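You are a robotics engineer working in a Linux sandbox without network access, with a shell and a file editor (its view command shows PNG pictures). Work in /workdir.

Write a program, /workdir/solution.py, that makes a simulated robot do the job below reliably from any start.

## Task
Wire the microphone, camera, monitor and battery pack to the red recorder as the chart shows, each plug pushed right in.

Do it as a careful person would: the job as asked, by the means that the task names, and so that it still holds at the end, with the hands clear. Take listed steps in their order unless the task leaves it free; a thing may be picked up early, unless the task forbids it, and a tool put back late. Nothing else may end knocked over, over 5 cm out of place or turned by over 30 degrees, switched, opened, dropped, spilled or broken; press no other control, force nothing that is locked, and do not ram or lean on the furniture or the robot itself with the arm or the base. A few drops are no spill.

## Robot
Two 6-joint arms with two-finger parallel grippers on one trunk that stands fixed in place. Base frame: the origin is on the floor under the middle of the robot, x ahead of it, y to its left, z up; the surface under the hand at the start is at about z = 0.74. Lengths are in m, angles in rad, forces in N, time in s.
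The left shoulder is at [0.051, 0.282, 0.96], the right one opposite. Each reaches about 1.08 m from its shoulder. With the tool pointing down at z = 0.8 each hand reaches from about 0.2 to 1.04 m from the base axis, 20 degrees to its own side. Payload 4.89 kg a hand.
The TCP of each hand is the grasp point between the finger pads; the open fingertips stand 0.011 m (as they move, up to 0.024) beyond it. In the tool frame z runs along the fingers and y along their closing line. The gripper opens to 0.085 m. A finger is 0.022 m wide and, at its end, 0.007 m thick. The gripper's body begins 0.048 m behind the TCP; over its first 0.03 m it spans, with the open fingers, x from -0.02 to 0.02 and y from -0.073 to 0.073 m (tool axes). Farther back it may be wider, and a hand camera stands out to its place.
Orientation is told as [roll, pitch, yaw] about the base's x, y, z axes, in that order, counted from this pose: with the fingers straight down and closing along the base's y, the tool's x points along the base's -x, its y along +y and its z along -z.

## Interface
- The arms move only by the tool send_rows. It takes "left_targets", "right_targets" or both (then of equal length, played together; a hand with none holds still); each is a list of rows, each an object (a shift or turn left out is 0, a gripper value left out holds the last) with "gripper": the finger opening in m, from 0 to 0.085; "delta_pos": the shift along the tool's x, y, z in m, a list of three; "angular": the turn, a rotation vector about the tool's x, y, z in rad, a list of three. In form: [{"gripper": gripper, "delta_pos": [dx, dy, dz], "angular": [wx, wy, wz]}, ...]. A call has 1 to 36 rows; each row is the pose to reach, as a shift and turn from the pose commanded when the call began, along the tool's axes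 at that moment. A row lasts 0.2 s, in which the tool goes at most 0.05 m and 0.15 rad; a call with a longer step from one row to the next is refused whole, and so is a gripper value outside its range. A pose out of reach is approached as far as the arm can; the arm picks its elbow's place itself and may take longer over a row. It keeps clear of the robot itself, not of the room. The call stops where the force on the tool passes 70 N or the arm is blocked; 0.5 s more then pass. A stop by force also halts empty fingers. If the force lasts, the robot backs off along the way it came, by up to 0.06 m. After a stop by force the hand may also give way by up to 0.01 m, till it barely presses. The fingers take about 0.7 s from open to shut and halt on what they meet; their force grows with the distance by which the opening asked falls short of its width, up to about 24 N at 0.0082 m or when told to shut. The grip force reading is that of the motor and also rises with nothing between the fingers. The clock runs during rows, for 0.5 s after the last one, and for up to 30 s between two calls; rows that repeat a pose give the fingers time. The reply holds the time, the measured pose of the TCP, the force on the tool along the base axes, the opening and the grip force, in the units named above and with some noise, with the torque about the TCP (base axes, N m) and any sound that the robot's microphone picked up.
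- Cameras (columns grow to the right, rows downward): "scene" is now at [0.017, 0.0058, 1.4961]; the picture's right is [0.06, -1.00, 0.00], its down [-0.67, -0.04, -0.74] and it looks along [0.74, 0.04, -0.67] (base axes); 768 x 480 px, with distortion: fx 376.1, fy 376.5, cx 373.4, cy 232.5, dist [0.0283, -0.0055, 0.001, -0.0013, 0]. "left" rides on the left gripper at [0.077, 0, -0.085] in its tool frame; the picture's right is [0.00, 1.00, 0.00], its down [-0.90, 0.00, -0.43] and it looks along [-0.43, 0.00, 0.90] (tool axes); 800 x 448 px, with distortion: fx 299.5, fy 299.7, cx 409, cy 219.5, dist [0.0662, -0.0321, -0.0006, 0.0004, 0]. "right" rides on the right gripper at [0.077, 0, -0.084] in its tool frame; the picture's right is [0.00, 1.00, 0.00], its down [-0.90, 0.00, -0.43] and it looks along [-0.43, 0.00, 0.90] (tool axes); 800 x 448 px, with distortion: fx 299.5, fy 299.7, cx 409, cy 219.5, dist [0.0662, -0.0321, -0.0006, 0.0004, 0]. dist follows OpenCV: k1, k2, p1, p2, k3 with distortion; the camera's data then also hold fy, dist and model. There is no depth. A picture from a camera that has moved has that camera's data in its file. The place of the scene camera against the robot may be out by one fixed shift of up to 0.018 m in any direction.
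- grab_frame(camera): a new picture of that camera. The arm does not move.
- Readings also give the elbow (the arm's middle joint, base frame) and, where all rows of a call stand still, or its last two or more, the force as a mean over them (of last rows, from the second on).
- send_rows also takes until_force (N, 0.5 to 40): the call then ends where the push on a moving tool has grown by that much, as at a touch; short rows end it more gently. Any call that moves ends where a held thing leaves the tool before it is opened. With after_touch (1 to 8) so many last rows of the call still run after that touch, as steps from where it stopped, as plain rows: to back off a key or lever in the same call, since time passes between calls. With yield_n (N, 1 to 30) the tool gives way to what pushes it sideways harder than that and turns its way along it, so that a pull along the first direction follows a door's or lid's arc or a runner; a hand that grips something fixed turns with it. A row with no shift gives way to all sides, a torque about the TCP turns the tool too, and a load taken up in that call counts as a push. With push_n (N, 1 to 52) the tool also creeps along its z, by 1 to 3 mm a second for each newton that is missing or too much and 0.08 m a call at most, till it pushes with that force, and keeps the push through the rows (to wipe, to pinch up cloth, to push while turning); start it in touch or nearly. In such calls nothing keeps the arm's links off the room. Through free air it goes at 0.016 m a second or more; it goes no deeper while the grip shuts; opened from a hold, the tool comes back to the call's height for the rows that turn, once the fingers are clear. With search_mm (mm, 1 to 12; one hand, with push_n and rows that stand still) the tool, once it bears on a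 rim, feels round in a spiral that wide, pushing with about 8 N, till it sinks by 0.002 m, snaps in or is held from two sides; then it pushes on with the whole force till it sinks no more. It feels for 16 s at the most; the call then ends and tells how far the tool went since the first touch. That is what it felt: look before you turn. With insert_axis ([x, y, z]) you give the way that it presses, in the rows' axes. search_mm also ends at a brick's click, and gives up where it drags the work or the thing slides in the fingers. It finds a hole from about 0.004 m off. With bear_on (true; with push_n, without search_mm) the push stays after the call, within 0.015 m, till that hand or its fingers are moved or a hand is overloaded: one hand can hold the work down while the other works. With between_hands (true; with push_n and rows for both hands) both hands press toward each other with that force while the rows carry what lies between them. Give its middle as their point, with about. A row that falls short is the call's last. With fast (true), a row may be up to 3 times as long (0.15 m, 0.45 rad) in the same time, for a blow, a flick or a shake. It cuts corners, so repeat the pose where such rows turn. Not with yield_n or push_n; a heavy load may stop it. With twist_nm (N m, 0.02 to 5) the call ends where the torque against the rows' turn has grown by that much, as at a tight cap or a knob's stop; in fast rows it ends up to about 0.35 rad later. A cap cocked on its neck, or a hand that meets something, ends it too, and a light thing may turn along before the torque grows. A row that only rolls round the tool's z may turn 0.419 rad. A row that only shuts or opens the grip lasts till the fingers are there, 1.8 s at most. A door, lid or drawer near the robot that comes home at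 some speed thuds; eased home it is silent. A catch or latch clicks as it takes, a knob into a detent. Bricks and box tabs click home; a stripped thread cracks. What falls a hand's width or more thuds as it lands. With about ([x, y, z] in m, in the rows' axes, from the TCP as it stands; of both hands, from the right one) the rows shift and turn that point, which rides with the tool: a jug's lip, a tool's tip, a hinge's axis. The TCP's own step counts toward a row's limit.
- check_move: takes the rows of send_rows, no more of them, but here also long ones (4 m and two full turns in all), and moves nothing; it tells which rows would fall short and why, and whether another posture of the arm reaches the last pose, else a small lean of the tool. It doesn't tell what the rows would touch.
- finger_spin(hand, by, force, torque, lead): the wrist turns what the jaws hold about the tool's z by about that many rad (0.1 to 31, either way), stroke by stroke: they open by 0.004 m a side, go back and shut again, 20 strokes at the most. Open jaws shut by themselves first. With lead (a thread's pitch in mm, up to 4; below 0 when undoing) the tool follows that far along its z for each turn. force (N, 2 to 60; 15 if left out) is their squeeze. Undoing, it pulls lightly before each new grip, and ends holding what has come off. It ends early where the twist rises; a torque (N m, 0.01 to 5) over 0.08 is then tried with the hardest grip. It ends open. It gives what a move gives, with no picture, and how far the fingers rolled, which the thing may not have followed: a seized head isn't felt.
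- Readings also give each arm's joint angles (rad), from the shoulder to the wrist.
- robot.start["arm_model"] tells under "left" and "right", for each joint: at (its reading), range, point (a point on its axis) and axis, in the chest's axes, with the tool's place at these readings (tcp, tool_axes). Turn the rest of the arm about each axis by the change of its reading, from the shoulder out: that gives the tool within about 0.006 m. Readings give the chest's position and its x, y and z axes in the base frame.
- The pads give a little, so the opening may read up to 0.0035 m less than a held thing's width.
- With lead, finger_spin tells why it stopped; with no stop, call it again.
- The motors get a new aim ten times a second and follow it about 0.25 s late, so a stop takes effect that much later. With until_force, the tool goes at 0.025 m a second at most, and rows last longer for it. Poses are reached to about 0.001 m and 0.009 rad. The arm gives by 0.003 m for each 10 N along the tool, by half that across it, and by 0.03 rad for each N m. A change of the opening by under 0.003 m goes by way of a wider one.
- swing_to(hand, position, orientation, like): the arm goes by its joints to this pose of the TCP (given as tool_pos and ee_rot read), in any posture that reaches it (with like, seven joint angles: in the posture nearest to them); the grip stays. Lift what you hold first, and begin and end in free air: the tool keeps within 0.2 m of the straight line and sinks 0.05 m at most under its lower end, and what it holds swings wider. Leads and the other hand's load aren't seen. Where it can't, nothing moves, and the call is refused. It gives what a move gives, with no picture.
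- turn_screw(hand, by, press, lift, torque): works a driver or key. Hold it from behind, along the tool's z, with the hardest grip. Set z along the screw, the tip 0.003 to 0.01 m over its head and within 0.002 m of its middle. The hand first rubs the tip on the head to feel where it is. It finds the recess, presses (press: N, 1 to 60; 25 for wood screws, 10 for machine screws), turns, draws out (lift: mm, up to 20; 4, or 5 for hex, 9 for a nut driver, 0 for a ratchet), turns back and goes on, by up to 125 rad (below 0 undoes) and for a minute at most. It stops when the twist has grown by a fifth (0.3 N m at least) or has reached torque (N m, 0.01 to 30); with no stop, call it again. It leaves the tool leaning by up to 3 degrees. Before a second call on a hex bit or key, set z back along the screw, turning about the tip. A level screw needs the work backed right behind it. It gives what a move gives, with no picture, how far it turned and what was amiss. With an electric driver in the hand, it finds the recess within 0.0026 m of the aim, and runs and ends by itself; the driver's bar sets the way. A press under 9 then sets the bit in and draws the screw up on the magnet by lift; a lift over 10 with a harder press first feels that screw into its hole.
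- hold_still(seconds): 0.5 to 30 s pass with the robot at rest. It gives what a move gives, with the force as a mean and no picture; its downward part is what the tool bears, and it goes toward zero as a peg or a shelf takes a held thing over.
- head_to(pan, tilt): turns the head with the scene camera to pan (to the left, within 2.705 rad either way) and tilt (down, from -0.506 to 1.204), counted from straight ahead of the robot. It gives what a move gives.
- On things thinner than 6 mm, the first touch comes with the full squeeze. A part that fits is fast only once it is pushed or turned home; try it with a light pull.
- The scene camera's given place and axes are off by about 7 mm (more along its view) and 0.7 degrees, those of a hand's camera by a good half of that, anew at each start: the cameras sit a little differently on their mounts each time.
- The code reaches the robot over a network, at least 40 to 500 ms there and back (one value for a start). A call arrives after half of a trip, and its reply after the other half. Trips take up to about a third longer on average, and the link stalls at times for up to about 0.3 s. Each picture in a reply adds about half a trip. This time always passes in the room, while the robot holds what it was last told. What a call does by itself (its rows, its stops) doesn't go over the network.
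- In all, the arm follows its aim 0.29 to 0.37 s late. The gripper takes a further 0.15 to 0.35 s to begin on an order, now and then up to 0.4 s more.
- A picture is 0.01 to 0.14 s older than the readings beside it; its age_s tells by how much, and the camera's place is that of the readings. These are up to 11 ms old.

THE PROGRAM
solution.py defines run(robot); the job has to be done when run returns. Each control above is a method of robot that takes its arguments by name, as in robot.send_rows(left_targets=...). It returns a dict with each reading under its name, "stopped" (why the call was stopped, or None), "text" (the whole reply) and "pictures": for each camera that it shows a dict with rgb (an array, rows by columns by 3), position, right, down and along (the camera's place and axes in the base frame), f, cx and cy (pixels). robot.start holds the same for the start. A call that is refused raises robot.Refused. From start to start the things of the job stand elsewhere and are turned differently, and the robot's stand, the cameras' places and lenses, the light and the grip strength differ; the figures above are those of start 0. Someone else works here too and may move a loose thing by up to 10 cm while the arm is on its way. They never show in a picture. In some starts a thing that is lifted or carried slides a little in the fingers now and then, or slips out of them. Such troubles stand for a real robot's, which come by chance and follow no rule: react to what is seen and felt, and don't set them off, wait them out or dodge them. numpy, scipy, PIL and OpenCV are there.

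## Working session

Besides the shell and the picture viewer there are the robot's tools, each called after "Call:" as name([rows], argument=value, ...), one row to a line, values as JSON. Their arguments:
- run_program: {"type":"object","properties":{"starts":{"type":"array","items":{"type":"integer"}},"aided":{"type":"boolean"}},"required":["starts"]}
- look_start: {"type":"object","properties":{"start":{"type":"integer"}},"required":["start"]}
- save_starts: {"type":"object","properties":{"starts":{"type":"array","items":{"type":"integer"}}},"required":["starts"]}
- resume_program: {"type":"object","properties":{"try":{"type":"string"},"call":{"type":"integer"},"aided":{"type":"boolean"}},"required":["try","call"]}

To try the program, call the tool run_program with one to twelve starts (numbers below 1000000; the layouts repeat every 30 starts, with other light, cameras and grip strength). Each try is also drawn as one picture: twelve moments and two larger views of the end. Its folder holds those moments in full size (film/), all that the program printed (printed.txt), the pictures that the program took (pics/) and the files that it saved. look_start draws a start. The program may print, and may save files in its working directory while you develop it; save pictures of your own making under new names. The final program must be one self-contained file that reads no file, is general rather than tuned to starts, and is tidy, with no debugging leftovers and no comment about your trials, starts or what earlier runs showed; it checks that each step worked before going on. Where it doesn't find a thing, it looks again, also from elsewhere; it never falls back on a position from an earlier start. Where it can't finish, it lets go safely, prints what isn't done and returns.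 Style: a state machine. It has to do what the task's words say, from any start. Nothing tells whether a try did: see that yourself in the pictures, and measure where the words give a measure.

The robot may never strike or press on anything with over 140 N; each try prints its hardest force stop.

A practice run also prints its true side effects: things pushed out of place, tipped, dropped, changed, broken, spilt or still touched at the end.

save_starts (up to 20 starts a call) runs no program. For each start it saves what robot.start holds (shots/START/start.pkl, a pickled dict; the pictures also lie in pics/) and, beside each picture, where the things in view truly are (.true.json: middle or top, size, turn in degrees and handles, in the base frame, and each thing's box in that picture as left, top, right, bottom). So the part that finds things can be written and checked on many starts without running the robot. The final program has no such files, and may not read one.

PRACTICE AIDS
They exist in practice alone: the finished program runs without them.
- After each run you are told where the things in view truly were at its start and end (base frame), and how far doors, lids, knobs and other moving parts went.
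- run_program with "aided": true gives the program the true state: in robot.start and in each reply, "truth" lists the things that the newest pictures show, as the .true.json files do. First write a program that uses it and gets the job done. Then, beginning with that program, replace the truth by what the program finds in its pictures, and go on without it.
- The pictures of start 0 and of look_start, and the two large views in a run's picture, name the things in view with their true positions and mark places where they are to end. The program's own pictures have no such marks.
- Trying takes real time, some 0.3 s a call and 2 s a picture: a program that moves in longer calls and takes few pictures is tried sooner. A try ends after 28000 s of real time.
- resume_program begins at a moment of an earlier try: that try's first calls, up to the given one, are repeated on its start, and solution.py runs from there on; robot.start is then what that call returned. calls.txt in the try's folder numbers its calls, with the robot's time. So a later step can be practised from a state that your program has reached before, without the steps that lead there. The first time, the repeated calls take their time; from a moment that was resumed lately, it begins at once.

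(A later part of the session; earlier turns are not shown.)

```bash
cd /workdir; sed -n 1,110p runs/020_start20/log.txt | cut -c1-230
```

```text
== survey (call 0)
1 t2 l n5 [] p[ 679.2  279.9 1019.2] F[ 0.5 -0.2  0.3] w0.0000   
4 t6 l n12 [] p[ 780.5  200.2 1001.3] F[ 0.2 -0.4  0.4] w0.0000   
7 t9 l n12 [] p[ 800.   139.6 1000.1] F[-1.2 -0.2 -0.4] w0.0000   
10 t13 l n9 [] p[ 870.3  239.9 1000.2] F[-0.3 -0.4  0.4] w0.0000   
13 t16 l n8 [] p[818.9 320.5 999.3] F[-0.4  0.2 -0.8] w0.0000   
16 t19 l n10 [] p[ 661.2  320.  1000.5] F[ 0.2  0.  -0.7] w0.0000   
   survey took 129s cpu 19s
== look (call 18)
19 t40 l n8 [] p[ 761.6  222.4 1010.6] F[-0.7  0.3  0.5] w0.0000   
22 t45 l n17 [] p[ 882.4  301.9 1010.2] F[ 1.  -0.7 -0.2] w0.0000   
25 t49 l n12 [] p[ 643.4  170.4 1019.2] F[-0.1 -0.1 -0.6] w0.0000   
   blue 1878 [([789.3, -210.4, 747.3], 3, 0, [0.7, -0.6, -1.3]), ([810.0, 232.8, 746.8], 1, 0, [1.0, 1.2, -0.8])]
   yellow 2603 [([889.0, -272.5, 747.0], 1, -1, [1.0, 0.5, -1.0]), ([889.3, 241.5, 746.8], 1, 0, [0.7, 0.5, -0.8])]
   white 1369 [([854.2, -232.7, 747.8], 0, 0, [0.8, -0.3, -1.8]), ([854.4, 222.3, 747.7], 0, 0, [0.6, 0.7, -1.7])]
   red 2392 [([924.3, -262.5, 746.6], 0, 0, [0.7, -2.5, -0.6]), ([924.1, 252.2, 747.4], 2, 1, [0.9, 2.8, -1.4])]
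   look took 101s cpu 11s
== choose (call 27)
   plan right blue blue plug in recorder CAMERA cost 1.0/3.7 pitch 55 roll 0 plug [ 789.3 -210.4  747.3] [-0.06 -1.    0.05] w 0.021
   choose took 0s cpu 0s
== approach (call 27)
28 t62 l n6 [] p[ 578.4  360.4 1031.1] F[0.5 0.3 0.1] w0.0000   
29 t67 r n15 [] p[ 791.9 -175.5  795. ] F[0.1 0.6 0.5] w0.0326   
   approach took 31s cpu 2s
== take (call 30)
31 t69 r n2 [] p[ 790.3 -186.2  782.8] F[-0.5 -0.2  0. ] w0.0326   
32 t70 r n2 [('until_force', 5)] p[ 789.6 -198.   766.6] F[-0.9  0.1  0.1] w0.0326   
33 t72 r n1 [] p[ 789.6 -198.   766.6] F[ 1.3 -0.2  0.5] w0.0209   
34 t73 r n2 [] p[ 789.9 -198.3  796. ] F[ 0.3 -0.7 -0.1] w0.0209   
   take took 12s cpu 0s
== aim (call 34)
35 t78 r n15 [] p[699.3 -14.9 882.9] F[-0.2  0.5 -1.2] w0.0209   
   device recorder 1 0.34
   inhand err [-1.  -0.   0.1] mouth moved [0.6 0.6 0. ]
   aim took 27s cpu 2s
== insert (call 36)
37 t80 r n2 [] p[699.6 -14.4 835.3] F[-0.5  0.6 -0.4] w0.0209   
38 t81 r n2 [] p[699.3 -14.9 826.8] F[-0.3 -0.3 -0.9] w0.0209   
39 t86 r n5 [('push_n', 15), ('search_mm', 4)] p[700.  -16.8 812.5] F[-0.8 -0.1  1. ] w0.0209 snap stopped in row 5 (right hand): it sank and bears again, or is held from two sides; the commanded pose is now the measured one [[0.0
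40 t87 r n5 [('until_force', 4)] p[700.  -16.7 812.6] F[-0.9 -0.5 -1. ] w0.0209  stopped in row 4 (right hand): the force on the tool changed by as much as was asked; the commanded pose now lies on the row's line, as far along as 
41 t88 r n3 [('until_force', 10)] p[700.  -16.9 812.4] F[-1.4 -0.9  6. ] w0.0209   
   insert took 25s cpu 0s
== let_go (call 41)
42 t90 r n1 [] p[700.  -16.9 812.4] F[ 1.1 -1.1 -0.8] w0.0324   
43 t92 r n3 [] p[697.5 -50.6 830.9] F[ 0.1  0.  -0.1] w0.0324   
44 t97 r n18 [] p[ 762.4 -217.2 1010.3] F[ 0.1  0.2 -0.3] w0.0324   
   let_go took 12s cpu 1s
== look (call 44)
45 t99 l n7 [] p[ 761.2  222.5 1009.6] F[ 1.1 -0.4  0.2] w0.0000   
48 t104 l n17 [] p[ 882.7  301.6 1010. ] F[ 0.1 -0.5  0. ] w0.0000   
51 t108 l n12 [] p[ 642.1  172.1 1019.7] F[-1.  -0.6  0.7] w0.0000   
   blue 1739 [([795.0, 235.3, 746.5], 0, 0, [1.0, 0.7, -0.5])]
   yellow 2441 [([889.0, -272.5, 746.7], 0, 0, [1.0, 0.5, -0.7]), ([889.3, 241.6, 746.6], 0, 0, [0.7, 0.4, -0.6])]
   white 1282 [([854.2, -232.6, 747.7], 1, 0, [0.8, -0.4, -1.7]), ([854.5, 222.1, 747.4], -1, 0, [0.5, 0.9, -1.4])]
   red 2262 [([924.3, 252.4, 746.8], 1, 0, [0.7, 2.6, -0.8]), ([923.6, -262.6, 747.5], 1, 0, [1.4, -2.4, -1.5])]
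   look took 66s cpu 9s
== choose (call 53)
   plan left blue blue plug in camera OUT cost 5.0/7.3 pitch 65 roll 7 plug [795.  235.3 746.5] [ 0.96  0.26 -0.  ] w 0.021
   choose took 0s cpu 0s
== approach (call 53)
54 t119 r n6 [] p[ 580.8 -361.2 1030.3] F[-0.4 -0.7 -1. ] w0.0002   
55 t125 l n22 [] p[776.4 218.6 800.8] F[-0.6 -0.8  0.6] w0.0329   
   approach took 27s cpu 2s
== take (call 56)
57 t127 l n2 [] p[782.6 222.7 787.5] F[-0.6 -0.5  1.1] w0.0329   
58 t128 l n2 [('until_force', 5)] p[789.3 228.7 769.5] F[ 0.   0.4 -0.2] w0.0329   
59 t130 l n1 [] p[789.1 228.6 770.3] F[ 0.  -0.6  0.9] w0.0216   
60 t131 l n2 [] p[789.1 228.6 800. ] F[ 0.4  0.4 -1.1] w0.0216   
   take took 11s cpu 0s
== aim (call 60)
61 t136 l n17 [] p[671.7 286.3 911.6] F[ 0.2 -0.6 -0.2] w0.0216   
   device camera 1 0.61
   inhand err [0.7 0.4 1.6] mouth moved [0.6 0.2 0. ]
   aim took 26s cpu 1s
== insert (call 62)
63 t138 l n2 [] p[671.8 286.2 866.1] F[-0.7  0.   0.1] w0.0216   
64 t139 l n2 [] p[672.  285.2 857.1] F[ 0.4  0.2 -1.4] w0.0216   
65 t147 l n5 [('push_n', 15), ('search_mm', 4)] p[672.8 286.  844.6] F[ 1.5 -0.7 -2.3] w0.0213 snap stopped in row 5 (left hand): it sank and bears again, or is held from two sides; the commanded pose is now the measured one [[0.0
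66 t148 l n5 [('until_force', 4)] p[672.9 286.  844.6] F[-0.9  1.3 -1.4] w0.0213  stopped in row 3 (left hand): the force on the tool changed by as much as was asked; the commanded pose now lies on the row's line, as far along as 
67 t149 l n3 [('until_force', 10)] p[672.9 286.3 844.4] F[-2.9 -0.6  8.4] w0.0213   
   insert took 35s cpu 0s
== let_go (call 67)
68 t152 l n1 [] p[672.9 286.3 844.4] F[-0.3 -0.5 -0.7] w0.0327   
69 t153 l n3 [] p[673.3 323.2 856.3] F[0.2 0.4 0.5] w0.0327   
70 t158 l n19 [] p[ 762.4  221.2 1011.4] F[ 0.8 -0.2  0. ] w0.0327   
   let_go took 13s cpu 1s
== look (call 70)
71 t161 l n7 [] p[ 762.4  223.4 1010.2] F[-0.5 -0.8 -0.4] w0.0001   
74 t165 l n17 [] p[ 881.6  302.6 1010.1] F[0.  0.1 0.4] w0.0001   
77 t169 l n12 [] p[ 641.6  171.8 1019. ] F[-1.   0.  -0.8] w0.0001   
   blue 1165 []
   yellow 2474 [([889.3, -272.1, 746.6], 0, 0, [0.7, 0.1, -0.6]), ([889.1, 241.3, 746.7], 1, 0, [0.9, 0.7, -0.7])]
   white 1235 [([854.6, -232.8, 747.9], 0, 0, [0.4, -0.2, -1.9]), ([644.3, 236.4, 845.9], 63, -5, [210.7, -13.4, -99.9])]
   red 2098 [([924.2, -262.5, 746.5], 0, 0, [0.8, -2.5, -0.5]), ([924.1, 253.4, 746.7], 1, 0, [0.9, 1.6, -0.7])]
   look took 79s cpu 18s
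== choose (call 79)
   plan left yellow yellow plug in recorder SCREEN cost 10.8/17.6 pitch 35 roll 7 plug [889.1 241.3 746.7] [0.03 1.   0.01] w 0.021
   choose took 2s cpu 2s
== approach (call 79)
80 t192 r n6 [] p[ 580.6 -360.1 1029.5] F[-0.3 -1.5  0.2] w0.0002   
81 t199 l n21 [] p[882.4 194.1 786. ] F[0.2 0.  1. ] w0.0328   
   approach took 45s cpu 3s
== take (call 82)
83 t201 l n2 [] p[885.1 209.7 777.3] F[0.5 0.7 0.3] w0.0328   
84 t202 l n2 [('until_force', 5)] p[887.7 226.3 765.6] F[ 0.1 -0.2  0.2] w0.0328   
85 t204 l n1 [] p[887.8 226.1 766.8] F[-0.1  0.   3. ] w0.0207   
86 t205 l n2 [] p[887.6 227.  795.7] F[ 0.5 -0.2 -0.5] w0.0207   
   take took 19s cpu 0s
== aim (call 86)
87 t211 l n15 [] p[695.4 -66.3 887.8] F[-0.1 -0.7 -1. ] w0.0207   
```

View /workdir/runs/020_start20/film.png

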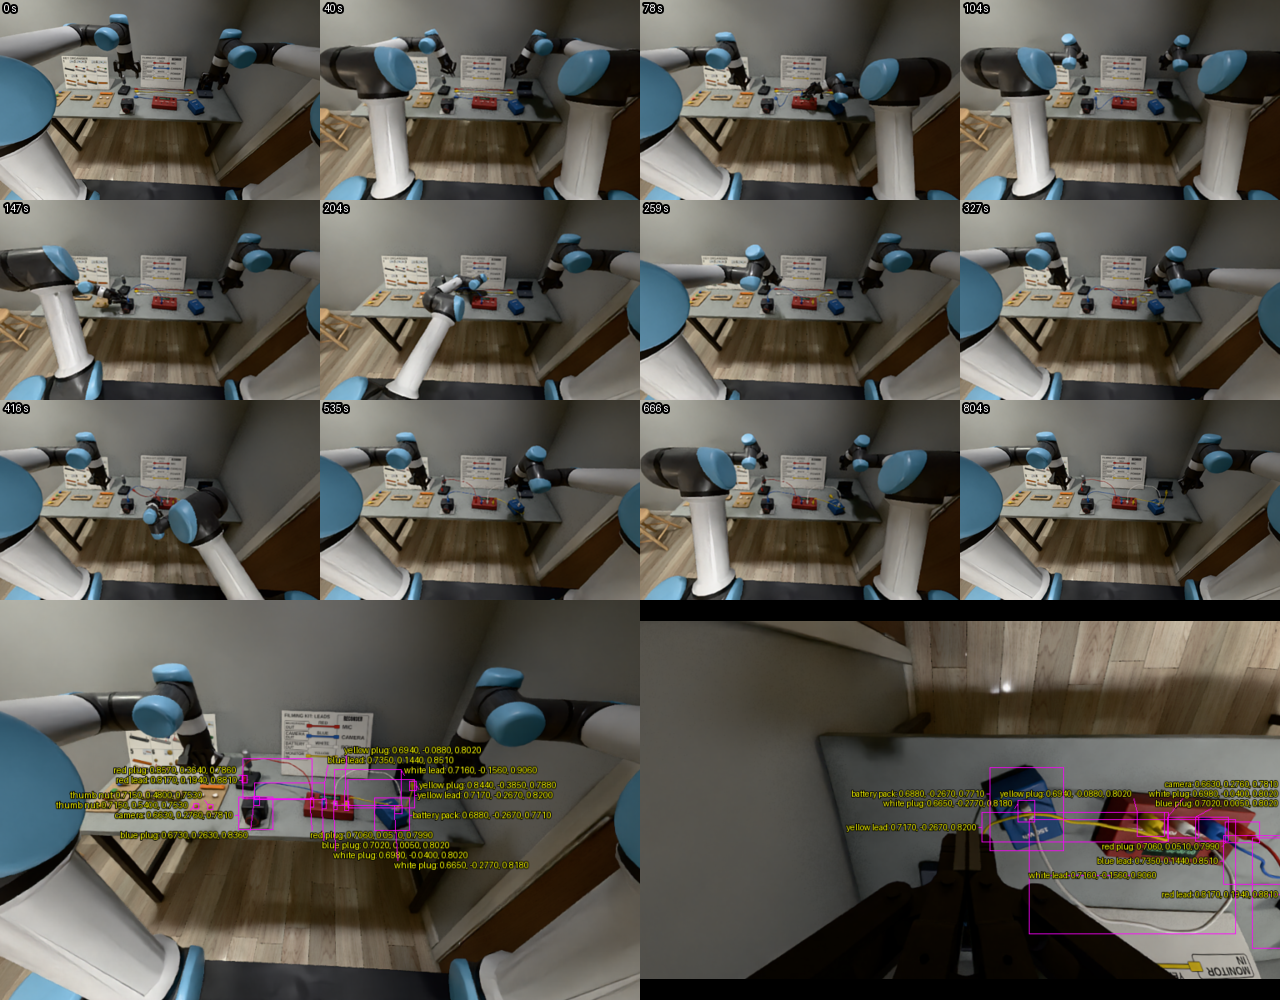

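```bash
cd /workdir; for s in 0 1 5 20; do echo "#### $s"; grep -E "plan|inhand|push_n|until_force', (4|10)|TROUBLE" runs/020_start$s/log.txt | sed -E "s/stopped in row ([0-9]+) \((left|right) hand\): /R\1 /; s/; the commanded pose[^[]*//; s/the force on the tool changed by as much as was asked/FORCE/; s/it sank and bears again, or is held from two sides/SANK/; s/\[\('push_n', 15\), \('search_mm', 4\)\]/SEARCH/; s/\[\('until_force', ([0-9]+)\)\]/U\1/; s/plug in //" | awk '/plan/{printf "\n"} {printf "%s\n",$0}' | grep -v "U10" | cut -c1-170 | grep -v '^$'; done | head -150
```

```text
#### 0
   plan left blue blue camera OUT cost 0.6/10.0 pitch 45 roll 0 plug [788.7 223.8 746.5] [-0.07  1.    0.  ] w 0.021
   inhand err [ 0.8  0.3 -0.1] mouth moved [-0.1  1.5  0. ]
40 t87 l n5 SEARCH p[687.3 227.5 848.6] F[-0.1 -1.1  1.6] w0.0209 snap R5 SANK[[0.001, 0.0014, -0.007]]
41 t88 l n5 U4 p[687.3 227.4 848.7] F[-0.2 -0.2 -0.7] w0.0209  R4 FORCE
   plan left blue blue recorder CAMERA cost 4.5/6.3 pitch 45 roll -7 plug [ 813.1 -106.   752.8] [ 0.34 -0.82 -0.47] w 0.021
   inhand err [1.  0.2 0.4] mouth moved [0.6 1.1 0. ]
66 t153 l n5 SEARCH p[706.6 -17.1 820. ] F[ 0.1 -0.5  1. ] w0.0211  R5 SANK[[0.0011, 0.0027, -0.0053]]
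67 t154 l n5 U4 p[706.5 -16.8 820.2] F[-0.2 -0.4 -0.9] w0.0211  R3 FORCE
   plan left yellow yellow recorder SCREEN cost 10.8/16.3 pitch 35 roll 0 plug [892.8 250.7 746.5] [ 0.04  1.   -0.  ] w 0.021
TROUBLE the recorder was not found
   inhand err [ 0.7 -0.6 -0.1] mouth moved [0. 0. 0.]
92 t217 l n1 U4 p[889.  236.3 763.2] F[ 0.2 -0.1  0. ] w0.0213   
   plan right yellow yellow monitor IN cost 2.4/19.9 pitch 45 roll 7 plug [ 834.8 -258.6  746.6] [-0.14 -0.99  0.  ] w 0.021
   inhand err [ 0.7  0.3 -3.1] mouth moved [-0.7  1.3  0. ]
117 t285 r n5 SEARCH p[ 842.2 -371.2  794.6] F[-0.3  1.2 -0.3] w0.0210 snap R5 SANK[[0.0002, 0.0012, -0.0066]]
118 t286 r n5 U4 p[ 842.1 -371.3  794.7] F[-0.3  1.6 -1.3] w0.0210  R4 FORCE
   plan left white white recorder POWER cost 0.1/9.6 pitch 45 roll 0 plug [855.2 220.  746.8] [0.05 1.   0.  ] w 0.013
   inhand err [ 0.  -0.  -4.9] mouth moved [-0.4  0.9  0. ]
144 t350 l n5 SEARCH p[681.2 -50.  810.5] F[2.1 1.1 1.8] w0.0133 snap R5 SANK[[-0.0011, 0.0001, -0.0064]]
145 t352 l n5 U4 p[681.4 -50.  810.7] F[-0.3  0.8 -1.5] w0.0133  R4 FORCE
   plan right white white battery OUT cost 0.4/8.9 pitch 45 roll 0 plug [ 836.1 -306.5  746.5] [-0.32 -0.95 -0.  ] w 0.013
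   inhand err [-0.6 -0.  -3.3] mouth moved [-0.2 -0.3  0. ]
172 t410 r n5 SEARCH p[ 676.6 -274.1  826.7] F[-0.2  0.9  1.1] w0.0131 snap R5 SANK[[-0.0004, 0.0004, -0.009]]
173 t412 r n5 U4 p[ 676.7 -274.1  826.7] F[ 0.1  0.2 -1.1] w0.0131  R4 FORCE
   plan right yellow yellow recorder SCREEN cost 6.8/12.4 pitch 35 roll 0 plug [873.9  -7.9 746.6] [ 0.07  1.   -0.  ] w 0.021
TROUBLE a move was stopped: R9 the held thing left the tool
   plan right yellow yellow recorder SCREEN cost 2.9/8.1 pitch 45 roll 7 plug [847.3  14.1 750.5] [0.09 1.   0.  ] w 0.013
   inhand err [-0.4 -0.3  0.1] mouth moved [-0.4 -0.7  0. ]
219 t535 r n5 SEARCH p[674.8 -90.1 815.5] F[-0.1 -0.6  0.4] w0.0126 snap R5 SANK[[-0.0011, 0.0006, -0.0068]]
220 t536 r n5 U4 p[674.9 -90.2 815.5] F[-1.4 -0.3 -1.4] w0.0126  R4 FORCE
   plan right red red recorder MIC cost 5.6/6.9 pitch 45 roll 14 plug [ 924.7 -264.6  746.5] [ 0.04 -1.    0.  ] w 0.013
TROUBLE the red plug is not in the fingers
   plan left red red microphone OUT cost 2.7/11.8 pitch 55 roll -7 plug [926.7 250.5 746.5] [0.04 1.   0.  ] w 0.013
   inhand err [-0.4  0.5 -0.3] mouth moved [-1.   0.8  0. ]
269 t642 l n5 SEARCH p[756.2 383.1 793.7] F[-0.2 -0.4  2. ] w0.0128 snap R5 SANK[[0.0012, 0.0004, -0.0147]]
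270 t644 l n5 U4 p[756.3 383.1 793.8] F[-0.4 -0.6 -2. ] w0.0128  R4 FORCE
   plan left red red recorder MIC cost 4.0/6.1 pitch 65 roll 0 plug [864.1 -35.5 746.5] [ 0.19 -0.98 -0.  ] w 0.013
   inhand err [-0.7 -0.2  0.3] mouth moved [0.5 0.6 0. ]
299 t706 l n5 SEARCH p[692.3  45.8 808.8] F[ 0.7 -0.1  1.6] w0.0129 snap R5 SANK[[-0.001, 0.0002, -0.0069]]
300 t707 l n5 U4 p[692.6  45.7 809. ] F[-0.9  0.1 -1.6] w0.0129  R4 FORCE
#### 1
   plan right blue blue recorder CAMERA cost 6.1/6.9 pitch 45 roll 0 plug [ 803.8 -278.1  746.9] [-0.05 -1.    0.02] w 0.021
   inhand err [ 0.  -0.1  2.3] mouth moved [-0.1  0.2  0. ]
42 t90 r n5 SEARCH p[662.7 -37.7 817.5] F[ 0.3 -0.3  0.5] w0.0207 snap R5 SANK[[-0.0008, -0.002, -0.0084]]
43 t92 r n5 U4 p[662.8 -37.5 817.6] F[ 0.3 -0.8 -1.7] w0.0207  R4 FORCE
   plan left blue ('shift', array([  0. , -30. ,  -4.2])) cost 2.6/22.4 pitch 90 roll 0 plug [810.3 162.5 750.7] [ 1.    0.09 -0.  ] w 0.013
65 t144 l n1 U4 p[810.6 131.7 769. ] F[ 0.2 -0.5  1.5] w0.0126  R1 FORCE
   plan left blue blue camera OUT cost 4.4/7.1 pitch 45 roll -7 plug [840.8 152.5 750.8] [ 0.35  0.94 -0.01] w 0.013
   inhand err [ 0.2 -0.1 -1.1] mouth moved [0.8 0.3 0. ]
91 t208 l n5 SEARCH p[700.8 191.6 848.8] F[-0.3 -0.8  1.4] w0.0128 snap R5 SANK[[-0.0022, -0.0013, -0.0088]]
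92 t210 l n5 U4 p[700.9 191.6 848.8] F[-1.3  1.2 -0.8] w0.0128  R4 FORCE
   plan left yellow yellow recorder SCREEN cost 10.7/15.6 pitch 35 roll 7 plug [890.2 243.5 746.9] [0.02 1.   0.02] w 0.021
   inhand err [ 0.4  0.2 -0.3] mouth moved [-0.1 -0.8  0. ]
118 t283 l n5 SEARCH p[650.6 -86.3 818.2] F[0.2 0.1 0.8] w0.0211 snap R5 SANK[[-0.0002, 0.0008, -0.005]]
119 t284 l n5 U4 p[650.5 -86.4 818.2] F[-0.5  1.7 -0.8] w0.0211  R4 FORCE
   plan left white white recorder POWER cost 1.6/11.1 pitch 35 roll 0 plug [858.4 182.5 748.1] [ 0.19  0.98 -0.  ] w 0.013
   inhand err [-2.1 -0.1 -0.1] mouth moved [0.4 0.1 0. ]
146 t347 l n5 SEARCH p[638.6 -56.6 817.6] F[-0.2 -1.1  2.6] w0.0128 pop, snap R5 SANK[[-0.0019, 0.0013, -0.0088]]
147 t348 l n5 U4 p[638.7 -56.6 817.7] F[ 0.2  0.6 -1.7] w0.0128  R4 FORCE
   plan right white white battery OUT cost 5.1/14.2 pitch 45 roll 0 plug [ 854.5 -292.1  747.8] [ 0.14 -0.99  0.  ] w 0.013
TROUBLE the white plug is not in the fingers
   plan right yellow yellow monitor IN cost 6.1/10.8 pitch 55 roll 0 plug [ 879.1 -243.9  746.8] [0.98 0.18 0.01] w 0.021
   inhand err [-0.1  0.6  0.6] mouth moved [-1. -1.  0.]
192 t451 r n5 SEARCH p[ 877.8 -355.1  796.2] F[ 1.8 -1.1  0.9] w0.0210 snap R5 SANK[[0.0009, 0.0024, -0.0083]]
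193 t453 r n5 U4 p[ 877.8 -355.2  796.3] F[-0.2  0.4 -1.4] w0.0210  R4 FORCE
   plan right white white battery OUT cost 5.9/10.6 pitch 35 roll 0 plug [ 853.  -296.5  747.6] [ 0.03 -1.    0.  ] w 0.013
   inhand err [-1.  -0.1  1.6] mouth moved [ 0.2 -1.   0. ]
222 t514 r n5 SEARCH p[ 675.5 -336.5  835.1] F[-1.  -0.8  1. ] w0.0127 snap R5 SANK[[-0.0013, -0.0006, -0.0072]]
223 t515 r n5 U4 p[ 675.6 -336.5  835.2] F[-2.2 -0.6 -1.8] w0.0127  R4 FORCE
   plan right red red recorder MIC cost 2.6/4.1 pitch 45 roll 7 plug [ 924.8 -261.4  747. ] [ 0.03 -1.    0.02] w 0.013
   inhand err [-0.2  0.4  1.9] mouth moved [-0.1 -0.5  0. ]
248 t570 r n5 SEARCH p[656.7  32.9 817.7] F[ 1.2 -0.7  1.3] w0.0130  R5 SANK[[-0.0016, -0.0001, -0.0117]]
249 t572 r n5 U4 p[657.   32.8 817.9] F[-0.2  0.3 -1.5] w0.0130  R4 FORCE
   plan left red red microphone OUT cost 5.2/7.4 pitch 55 roll 7 plug [873.8 283.9 746.5] [0.96 0.27 0.  ] w 0.013
   inhand err [ 1.2 -0.1  0.7] mouth moved [0.8 0.1 0. ]
275 t631 l n5 SEARCH p[732.2 362.3 795.1] F[-0.3 -0.2  2.7] w0.0133 snap R5 SANK[[-0.0012, -0.0016, -0.0143]]
276 t632 l n5 U4 p[732.4 362.3 795.3] F[ 0.9 -0.4 -1.2] w0.0133  R4 FORCE
#### 5
   plan right blue blue recorder CAMERA cost 5.2/5.5 pitch 45 roll 14 plug [ 819.8 -247.6  746.8] [ 0.01 -1.    0.01] w 0.021
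TROUBLE a move was stopped: R1 the held thing left the tool
   plan right blue blue recorder CAMERA cost 6.6/13.1 pitch 55 roll 14 plug [ 825.3 -249.6  747.1] [-0.   -1.    0.02] w 0.021
   inhand err [-1.5  0.4  0.8] mouth moved [0.6 1.8 0. ]
67 t151 r n5 SEARCH p[669.8 -46.8 817.4] F[ 3.8 -2.3  6.2] w0.0209   [[-0.0016, -0.0047, -0.004]]
72 t167 r n5 SEARCH p[674.8 -41.9 807.1] F[-0.6 -0.6  0.6] w0.0209  R5 SANK[[0.0035, -0.0044, -0.0106]]
73 t169 r n5 U4 p[675.  -42.  812.8] F[ 0.4 -0.9 -0.6] w0.0209   
79 t193 r n5 SEARCH p[671.8 -52.3 808.1] F[ 4.3 -3.1 10.3] w0.0209   [[0.0011, -0.0048, -0.0034]]
80 t195 r n5 U4 p[671.2 -50.9 810.2] F[-0.3  0.1 -0.4] w0.0209   
TROUBLE the blue recorder CAMERA did not go in
83 t203 r n1 U4 p[ 819.9 -237.9  785.1] F[-0.3  0.4  0.3] w0.0209  R1 FORCE
   plan left blue blue recorder CAMERA cost 4.9/17.0 pitch 45 roll 0 plug [ 821.9 -240.   750. ] [ 0.46 -0.87 -0.17] w 0.021
   inhand err [ 1.2 -0.4  0.6] mouth moved [-0.1  0.1  0. ]
110 t271 l n5 SEARCH p[670.7 -38.2 816.5] F[1.  0.7 0.6] w0.0210 snap R5 SANK[[-0.0011, 0.0, -0.0058]]
111 t272 l n5 U4 p[670.8 -38.2 816.5] F[ 0.5  1.4 -1.6] w0.0210  R4 FORCE
   plan left yellow yellow recorder SCREEN cost 11.3/24.8 pitch 35 roll 0 plug [889.  241.7 747.1] [0.02 1.   0.03] w 0.021
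TROUBLE the fingers met something on their way to the plug
   plan left blue ('shift', array([ 25. , -60. ,  -0.9])) cost 6.2/24.3 pitch 105 roll 8 plug [803.9 197.3 747.4] [0.54 0.84 0.04] w 0.021
150 t370 l n1 U4 p[833.2 141.8 771.1] F[ 0.8 -0.6  0.5] w0.0221  R1 FORCE
   plan left blue blue camera OUT cost 0.8/5.5 pitch 45 roll 0 plug [828.8 140.8 747.7] [0.04 1.   0.07] w 0.021
   inhand err [-1.3  0.1  0.9] mouth moved [-0.1 -0.1  0. ]
175 t430 l n5 SEARCH p[730.1 230.4 849.5] F[-0.4 -0.1  1.8] w0.0212 snap R5 SANK[[0.0009, 0.0036, -0.0089]]
176 t431 l n5 U4 p[730.2 230.3 849.5] F[ 0.6 -0.1 -0.4] w0.0212  R3 FORCE
   plan left yellow yellow recorder SCREEN cost 11.1/21.3 pitch 35 roll 7 plug [888.9 241.2 747.6] [-0.01  1.    0.06] w 0.021
   inhand err [-0.6  0.1  1.5] mouth moved [-0.3 -1.1  0. ]
201 t502 l n5 SEARCH p[660.5 -86.6 816.4] F[ 0.1 -0.9 -0.5] w0.0208 snap R5 SANK[[-0.0022, 0.0045, -0.0103]]
202 t504 l n5 U4 p[660.8 -86.9 816.4] F[ 1.1 -0.7 -1.7] w0.0208  R4 FORCE
   plan left white white recorder POWER cost 2.0/11.6 pitch 55 roll 7 plug [853.4 223.1 749.3] [-0.  1. -0.] w 0.013
   inhand err [-1.9 -0.3 -1.1] mouth moved [-0.6 -0.9  0. ]
231 t566 l n5 SEARCH p[641.2 -62.1 810. ] F[-0.1  0.   0.4] w0.0136 snap R5 SANK[[-0.0015, -0.0002, -0.0077]]
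232 t567 l n5 U4 p[641.2 -62.1 810.1] F[-1.7  0.2 -1.4] w0.0136  R4 FORCE
   plan right white white battery OUT cost 6.0/14.6 pitch 45 roll 0 plug [ 843.8 -230.9  749.5] [-0.02 -1.   -0.01] w 0.013
   inhand err [-2.  -0.3  4.7] mouth moved [0.8 0.3 0. ]
259 t628 r n5 SEARCH p[ 649.4 -280.4  836.1] F[0.2 0.9 1. ] w0.0129 snap R5 SANK[[-0.0022, -0.0013, -0.0074]]
260 t629 r n5 U4 p[ 649.5 -280.3  836.3] F[-0.6 -0.3  0.2] w0.0129  R4 FORCE
   plan right red red recorder MIC cost 3.7/13.5 pitch 45 roll 7 plug [ 924.3 -261.9  747.9] [ 0.04 -1.    0.01] w 0.013
   inhand err [-0.3 -0.1  1.1] mouth moved [ 0.7 -0.1  0. ]
287 t690 r n5 SEARCH p[660.3  28.3 815.9] F[-0.1 -0.6  2.7] w0.0133 snap R5 SANK[[-0.0012, 0.0002, -0.007]]
288 t692 r n5 U4 p[661.1  28.5 816. ] F[-0.5  0.8 -1.9] w0.0133  R4 FORCE
   plan left red red microphone OUT cost 3.5/13.6 pitch 55 roll -7 plug [924.9 286.9 746.7] [0.81 0.58 0.01] w 0.013
   inhand err [ 0.6 -0.   0.8] mouth moved [-0.5 -0.   0. ]
317 t754 l n5 SEARCH p[720.3 363.5 794. ] F[-0.4 -0.2  1.3] w0.0133 snap R5 SANK[[0.0006, 0.0005, -0.0146]]
318 t755 l n5 U4 p[720.3 363.5 794.1] F[-1.9  0.2 -2.1] w0.0133  R4 FORCE
   plan right yellow ('shift', array([50. , 90. , -6.8])) cost 4.1/25.0 pitch 120 roll 0 plug [ 785.  -298.   753.3] [0.78 0.62 0.  ] w 0.013
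340 t807 r n1 U4 p[ 839.6 -198.1  774.5] F[0.3 0.3 1. ] w0.0135  R1 FORCE
   plan right yellow yellow monitor IN cost 6.1/14.5 pitch 55 roll 0 plug [ 834.6 -211.7  750.9] [ 0.46  0.89 -0.01] w 0.013
   inhand err [0.1 1.  0.1] mouth moved [ 0.9 -0.4  0. ]
367 t866 r n5 SEARCH p[ 814.3 -379.4  795.3] F[0.2 0.2 2.2] w0.0128 snap R5 SANK[[-0.0016, 0.0002, -0.0071]]
368 t867 r n5 U4 p[ 814.4 -379.4  795.3] F[-0.6  0.1 -1.6] w0.0128  R4 FORCE
#### 20
   plan right blue blue recorder CAMERA cost 1.0/3.7 pitch 55 roll 0 plug [ 789.3 -210.4  747.3] [-0.06 -1.    0.05] w 0.021
   inhand err [-1.  -0.   0.1] mouth moved [0.6 0.6 0. ]
39 t86 r n5 SEARCH p[700.  -16.8 812.5] F[-0.8 -0.1  1. ] w0.0209 snap R5 SANK[[0.0001, -0.0012, -0.0069]]
40 t87 r n5 U4 p[700.  -16.7 812.6] F[-0.9 -0.5 -1. ] w0.0209  R4 FORCE
   plan left blue blue camera OUT cost 5.0/7.3 pitch 65 roll 7 plug [795.  235.3 746.5] [ 0.96  0.26 -0.  ] w 0.021
   inhand err [0.7 0.4 1.6] mouth moved [0.6 0.2 0. ]
65 t147 l n5 SEARCH p[672.8 286.  844.6] F[ 1.5 -0.7 -2.3] w0.0213 snap R5 SANK[[0.0013, 0.0014, -0.0076]]
66 t148 l n5 U4 p[672.9 286.  844.6] F[-0.9  1.3 -1.4] w0.0213  R3 FORCE
   plan left yellow yellow recorder SCREEN cost 10.8/17.6 pitch 35 roll 7 plug [889.1 241.3 746.7] [0.03 1.   0.01] w 0.021
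   inhand err [ 0.7  0.1 -0.1] mouth moved [ 0.4 -0.1  0. ]
91 t219 l n5 SEARCH p[696.2 -65.4 816.7] F[0.3 0.1 1.6] w0.0207 snap R5 SANK[[0.0, 0.0013, -0.0067]]
92 t220 l n5 U4 p[696.2 -65.5 816.8] F[-0.6  0.6 -1.7] w0.0207  R4 FORCE
   plan left white white recorder POWER cost 0.1/9.6 pitch 45 roll 0 plug [854.8 222.3 747.1] [0.05 1.   0.  ] w 0.013
   inhand err [-0.5 -0.4 -1.7] mouth moved [ 0.3 -0.1  0. ]
120 t289 l n5 SEARCH p[677.1 -38.8 813.5] F[-0.6 -0.2  1. ] w0.0132 snap R5 SANK[[-0.0015, -0.0001, -0.0068]]
121 t291 l n5 U4 p[677.2 -38.8 813.6] F[-1.   0.4 -1.7] w0.0132  R4 FORCE
   plan right white white battery OUT cost 7.1/15.8 pitch 45 roll 0 plug [ 853.7 -233.3  748.4] [ 0.01 -1.    0.  ] w 0.013
   inhand err [-1.9  0.1 -1.4] mouth moved [ 0.6 -0.2  0. ]
146 t352 r n5 SEARCH p[ 644.6 -286.4  830.3] F[-0.2  0.2  2.1] w0.0130 snap R5 SANK[[-0.0013, -0.0004, -0.0074]]
147 t353 r n5 U4 p[ 644.6 -286.4  830.3] F[-0.3  0.1 -0.7] w0.0130  R4 FORCE
   plan right red red recorder MIC cost 3.5/13.4 pitch 65 roll 7 plug [ 924.2 -262.7  746.7] [ 0.01 -1.    0.01] w 0.013
```

```bash
cd /workdir; ls; ls src dev; wc -l src/*.py dev/dbg.py; ls runs | tail -20
```

```text
data
dev
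pics
runs
shots
solution.py
src
start0
view
dev:
base.py
cal.py
cal6.pkl
chart0.py
chart1.py
d1.py
d2.py
d3.py
d3s.py
d4.py
data.py
dbg.py
ex.py
fake.py
kin0.py
lib.py
lk.py
mk.sh
mkall.py
mkcal.py
mktruth.py
mkx.sh
mont.py
ortho.py
ortho2.py
p1.py
pl.py
pl2.py
show.sh
show2.py
sv.py
t1.py
t2.py
t3.py
t4.py
t5.py
t6.py
t7.py
tab.py
tab.txt
v1.py
v2.py
v3.py
v4.py
v5.py
vis.py
x1.py
x2.py
x3.py
x4.py
x5.py
x6.py
xbase.py

src:
a_head.py
b_arm.py
c_route.py
d_view.py
e1_devices.py
e2_room.py
e3_leads.py
f_robot.py
g1_plan.py
h_job.py
  161 src/a_head.py
  104 src/b_arm.py
  128 src/c_route.py
  177 src/d_view.py
  109 src/e1_devices.py
   58 src/e2_room.py
  204 src/e3_leads.py
   82 src/f_robot.py
  256 src/g1_plan.py
  239 src/h_job.py
   71 dev/dbg.py
 1589 total
017_start13
017_start17
017_start19
017_start2
017_start9
018_start17
018_start2
018_start9
019_start11
019_start16
019_start17
019_start2
019_start23
019_start9
020_start0
020_start1
020_start20
020_start22
020_start3
020_start5
```

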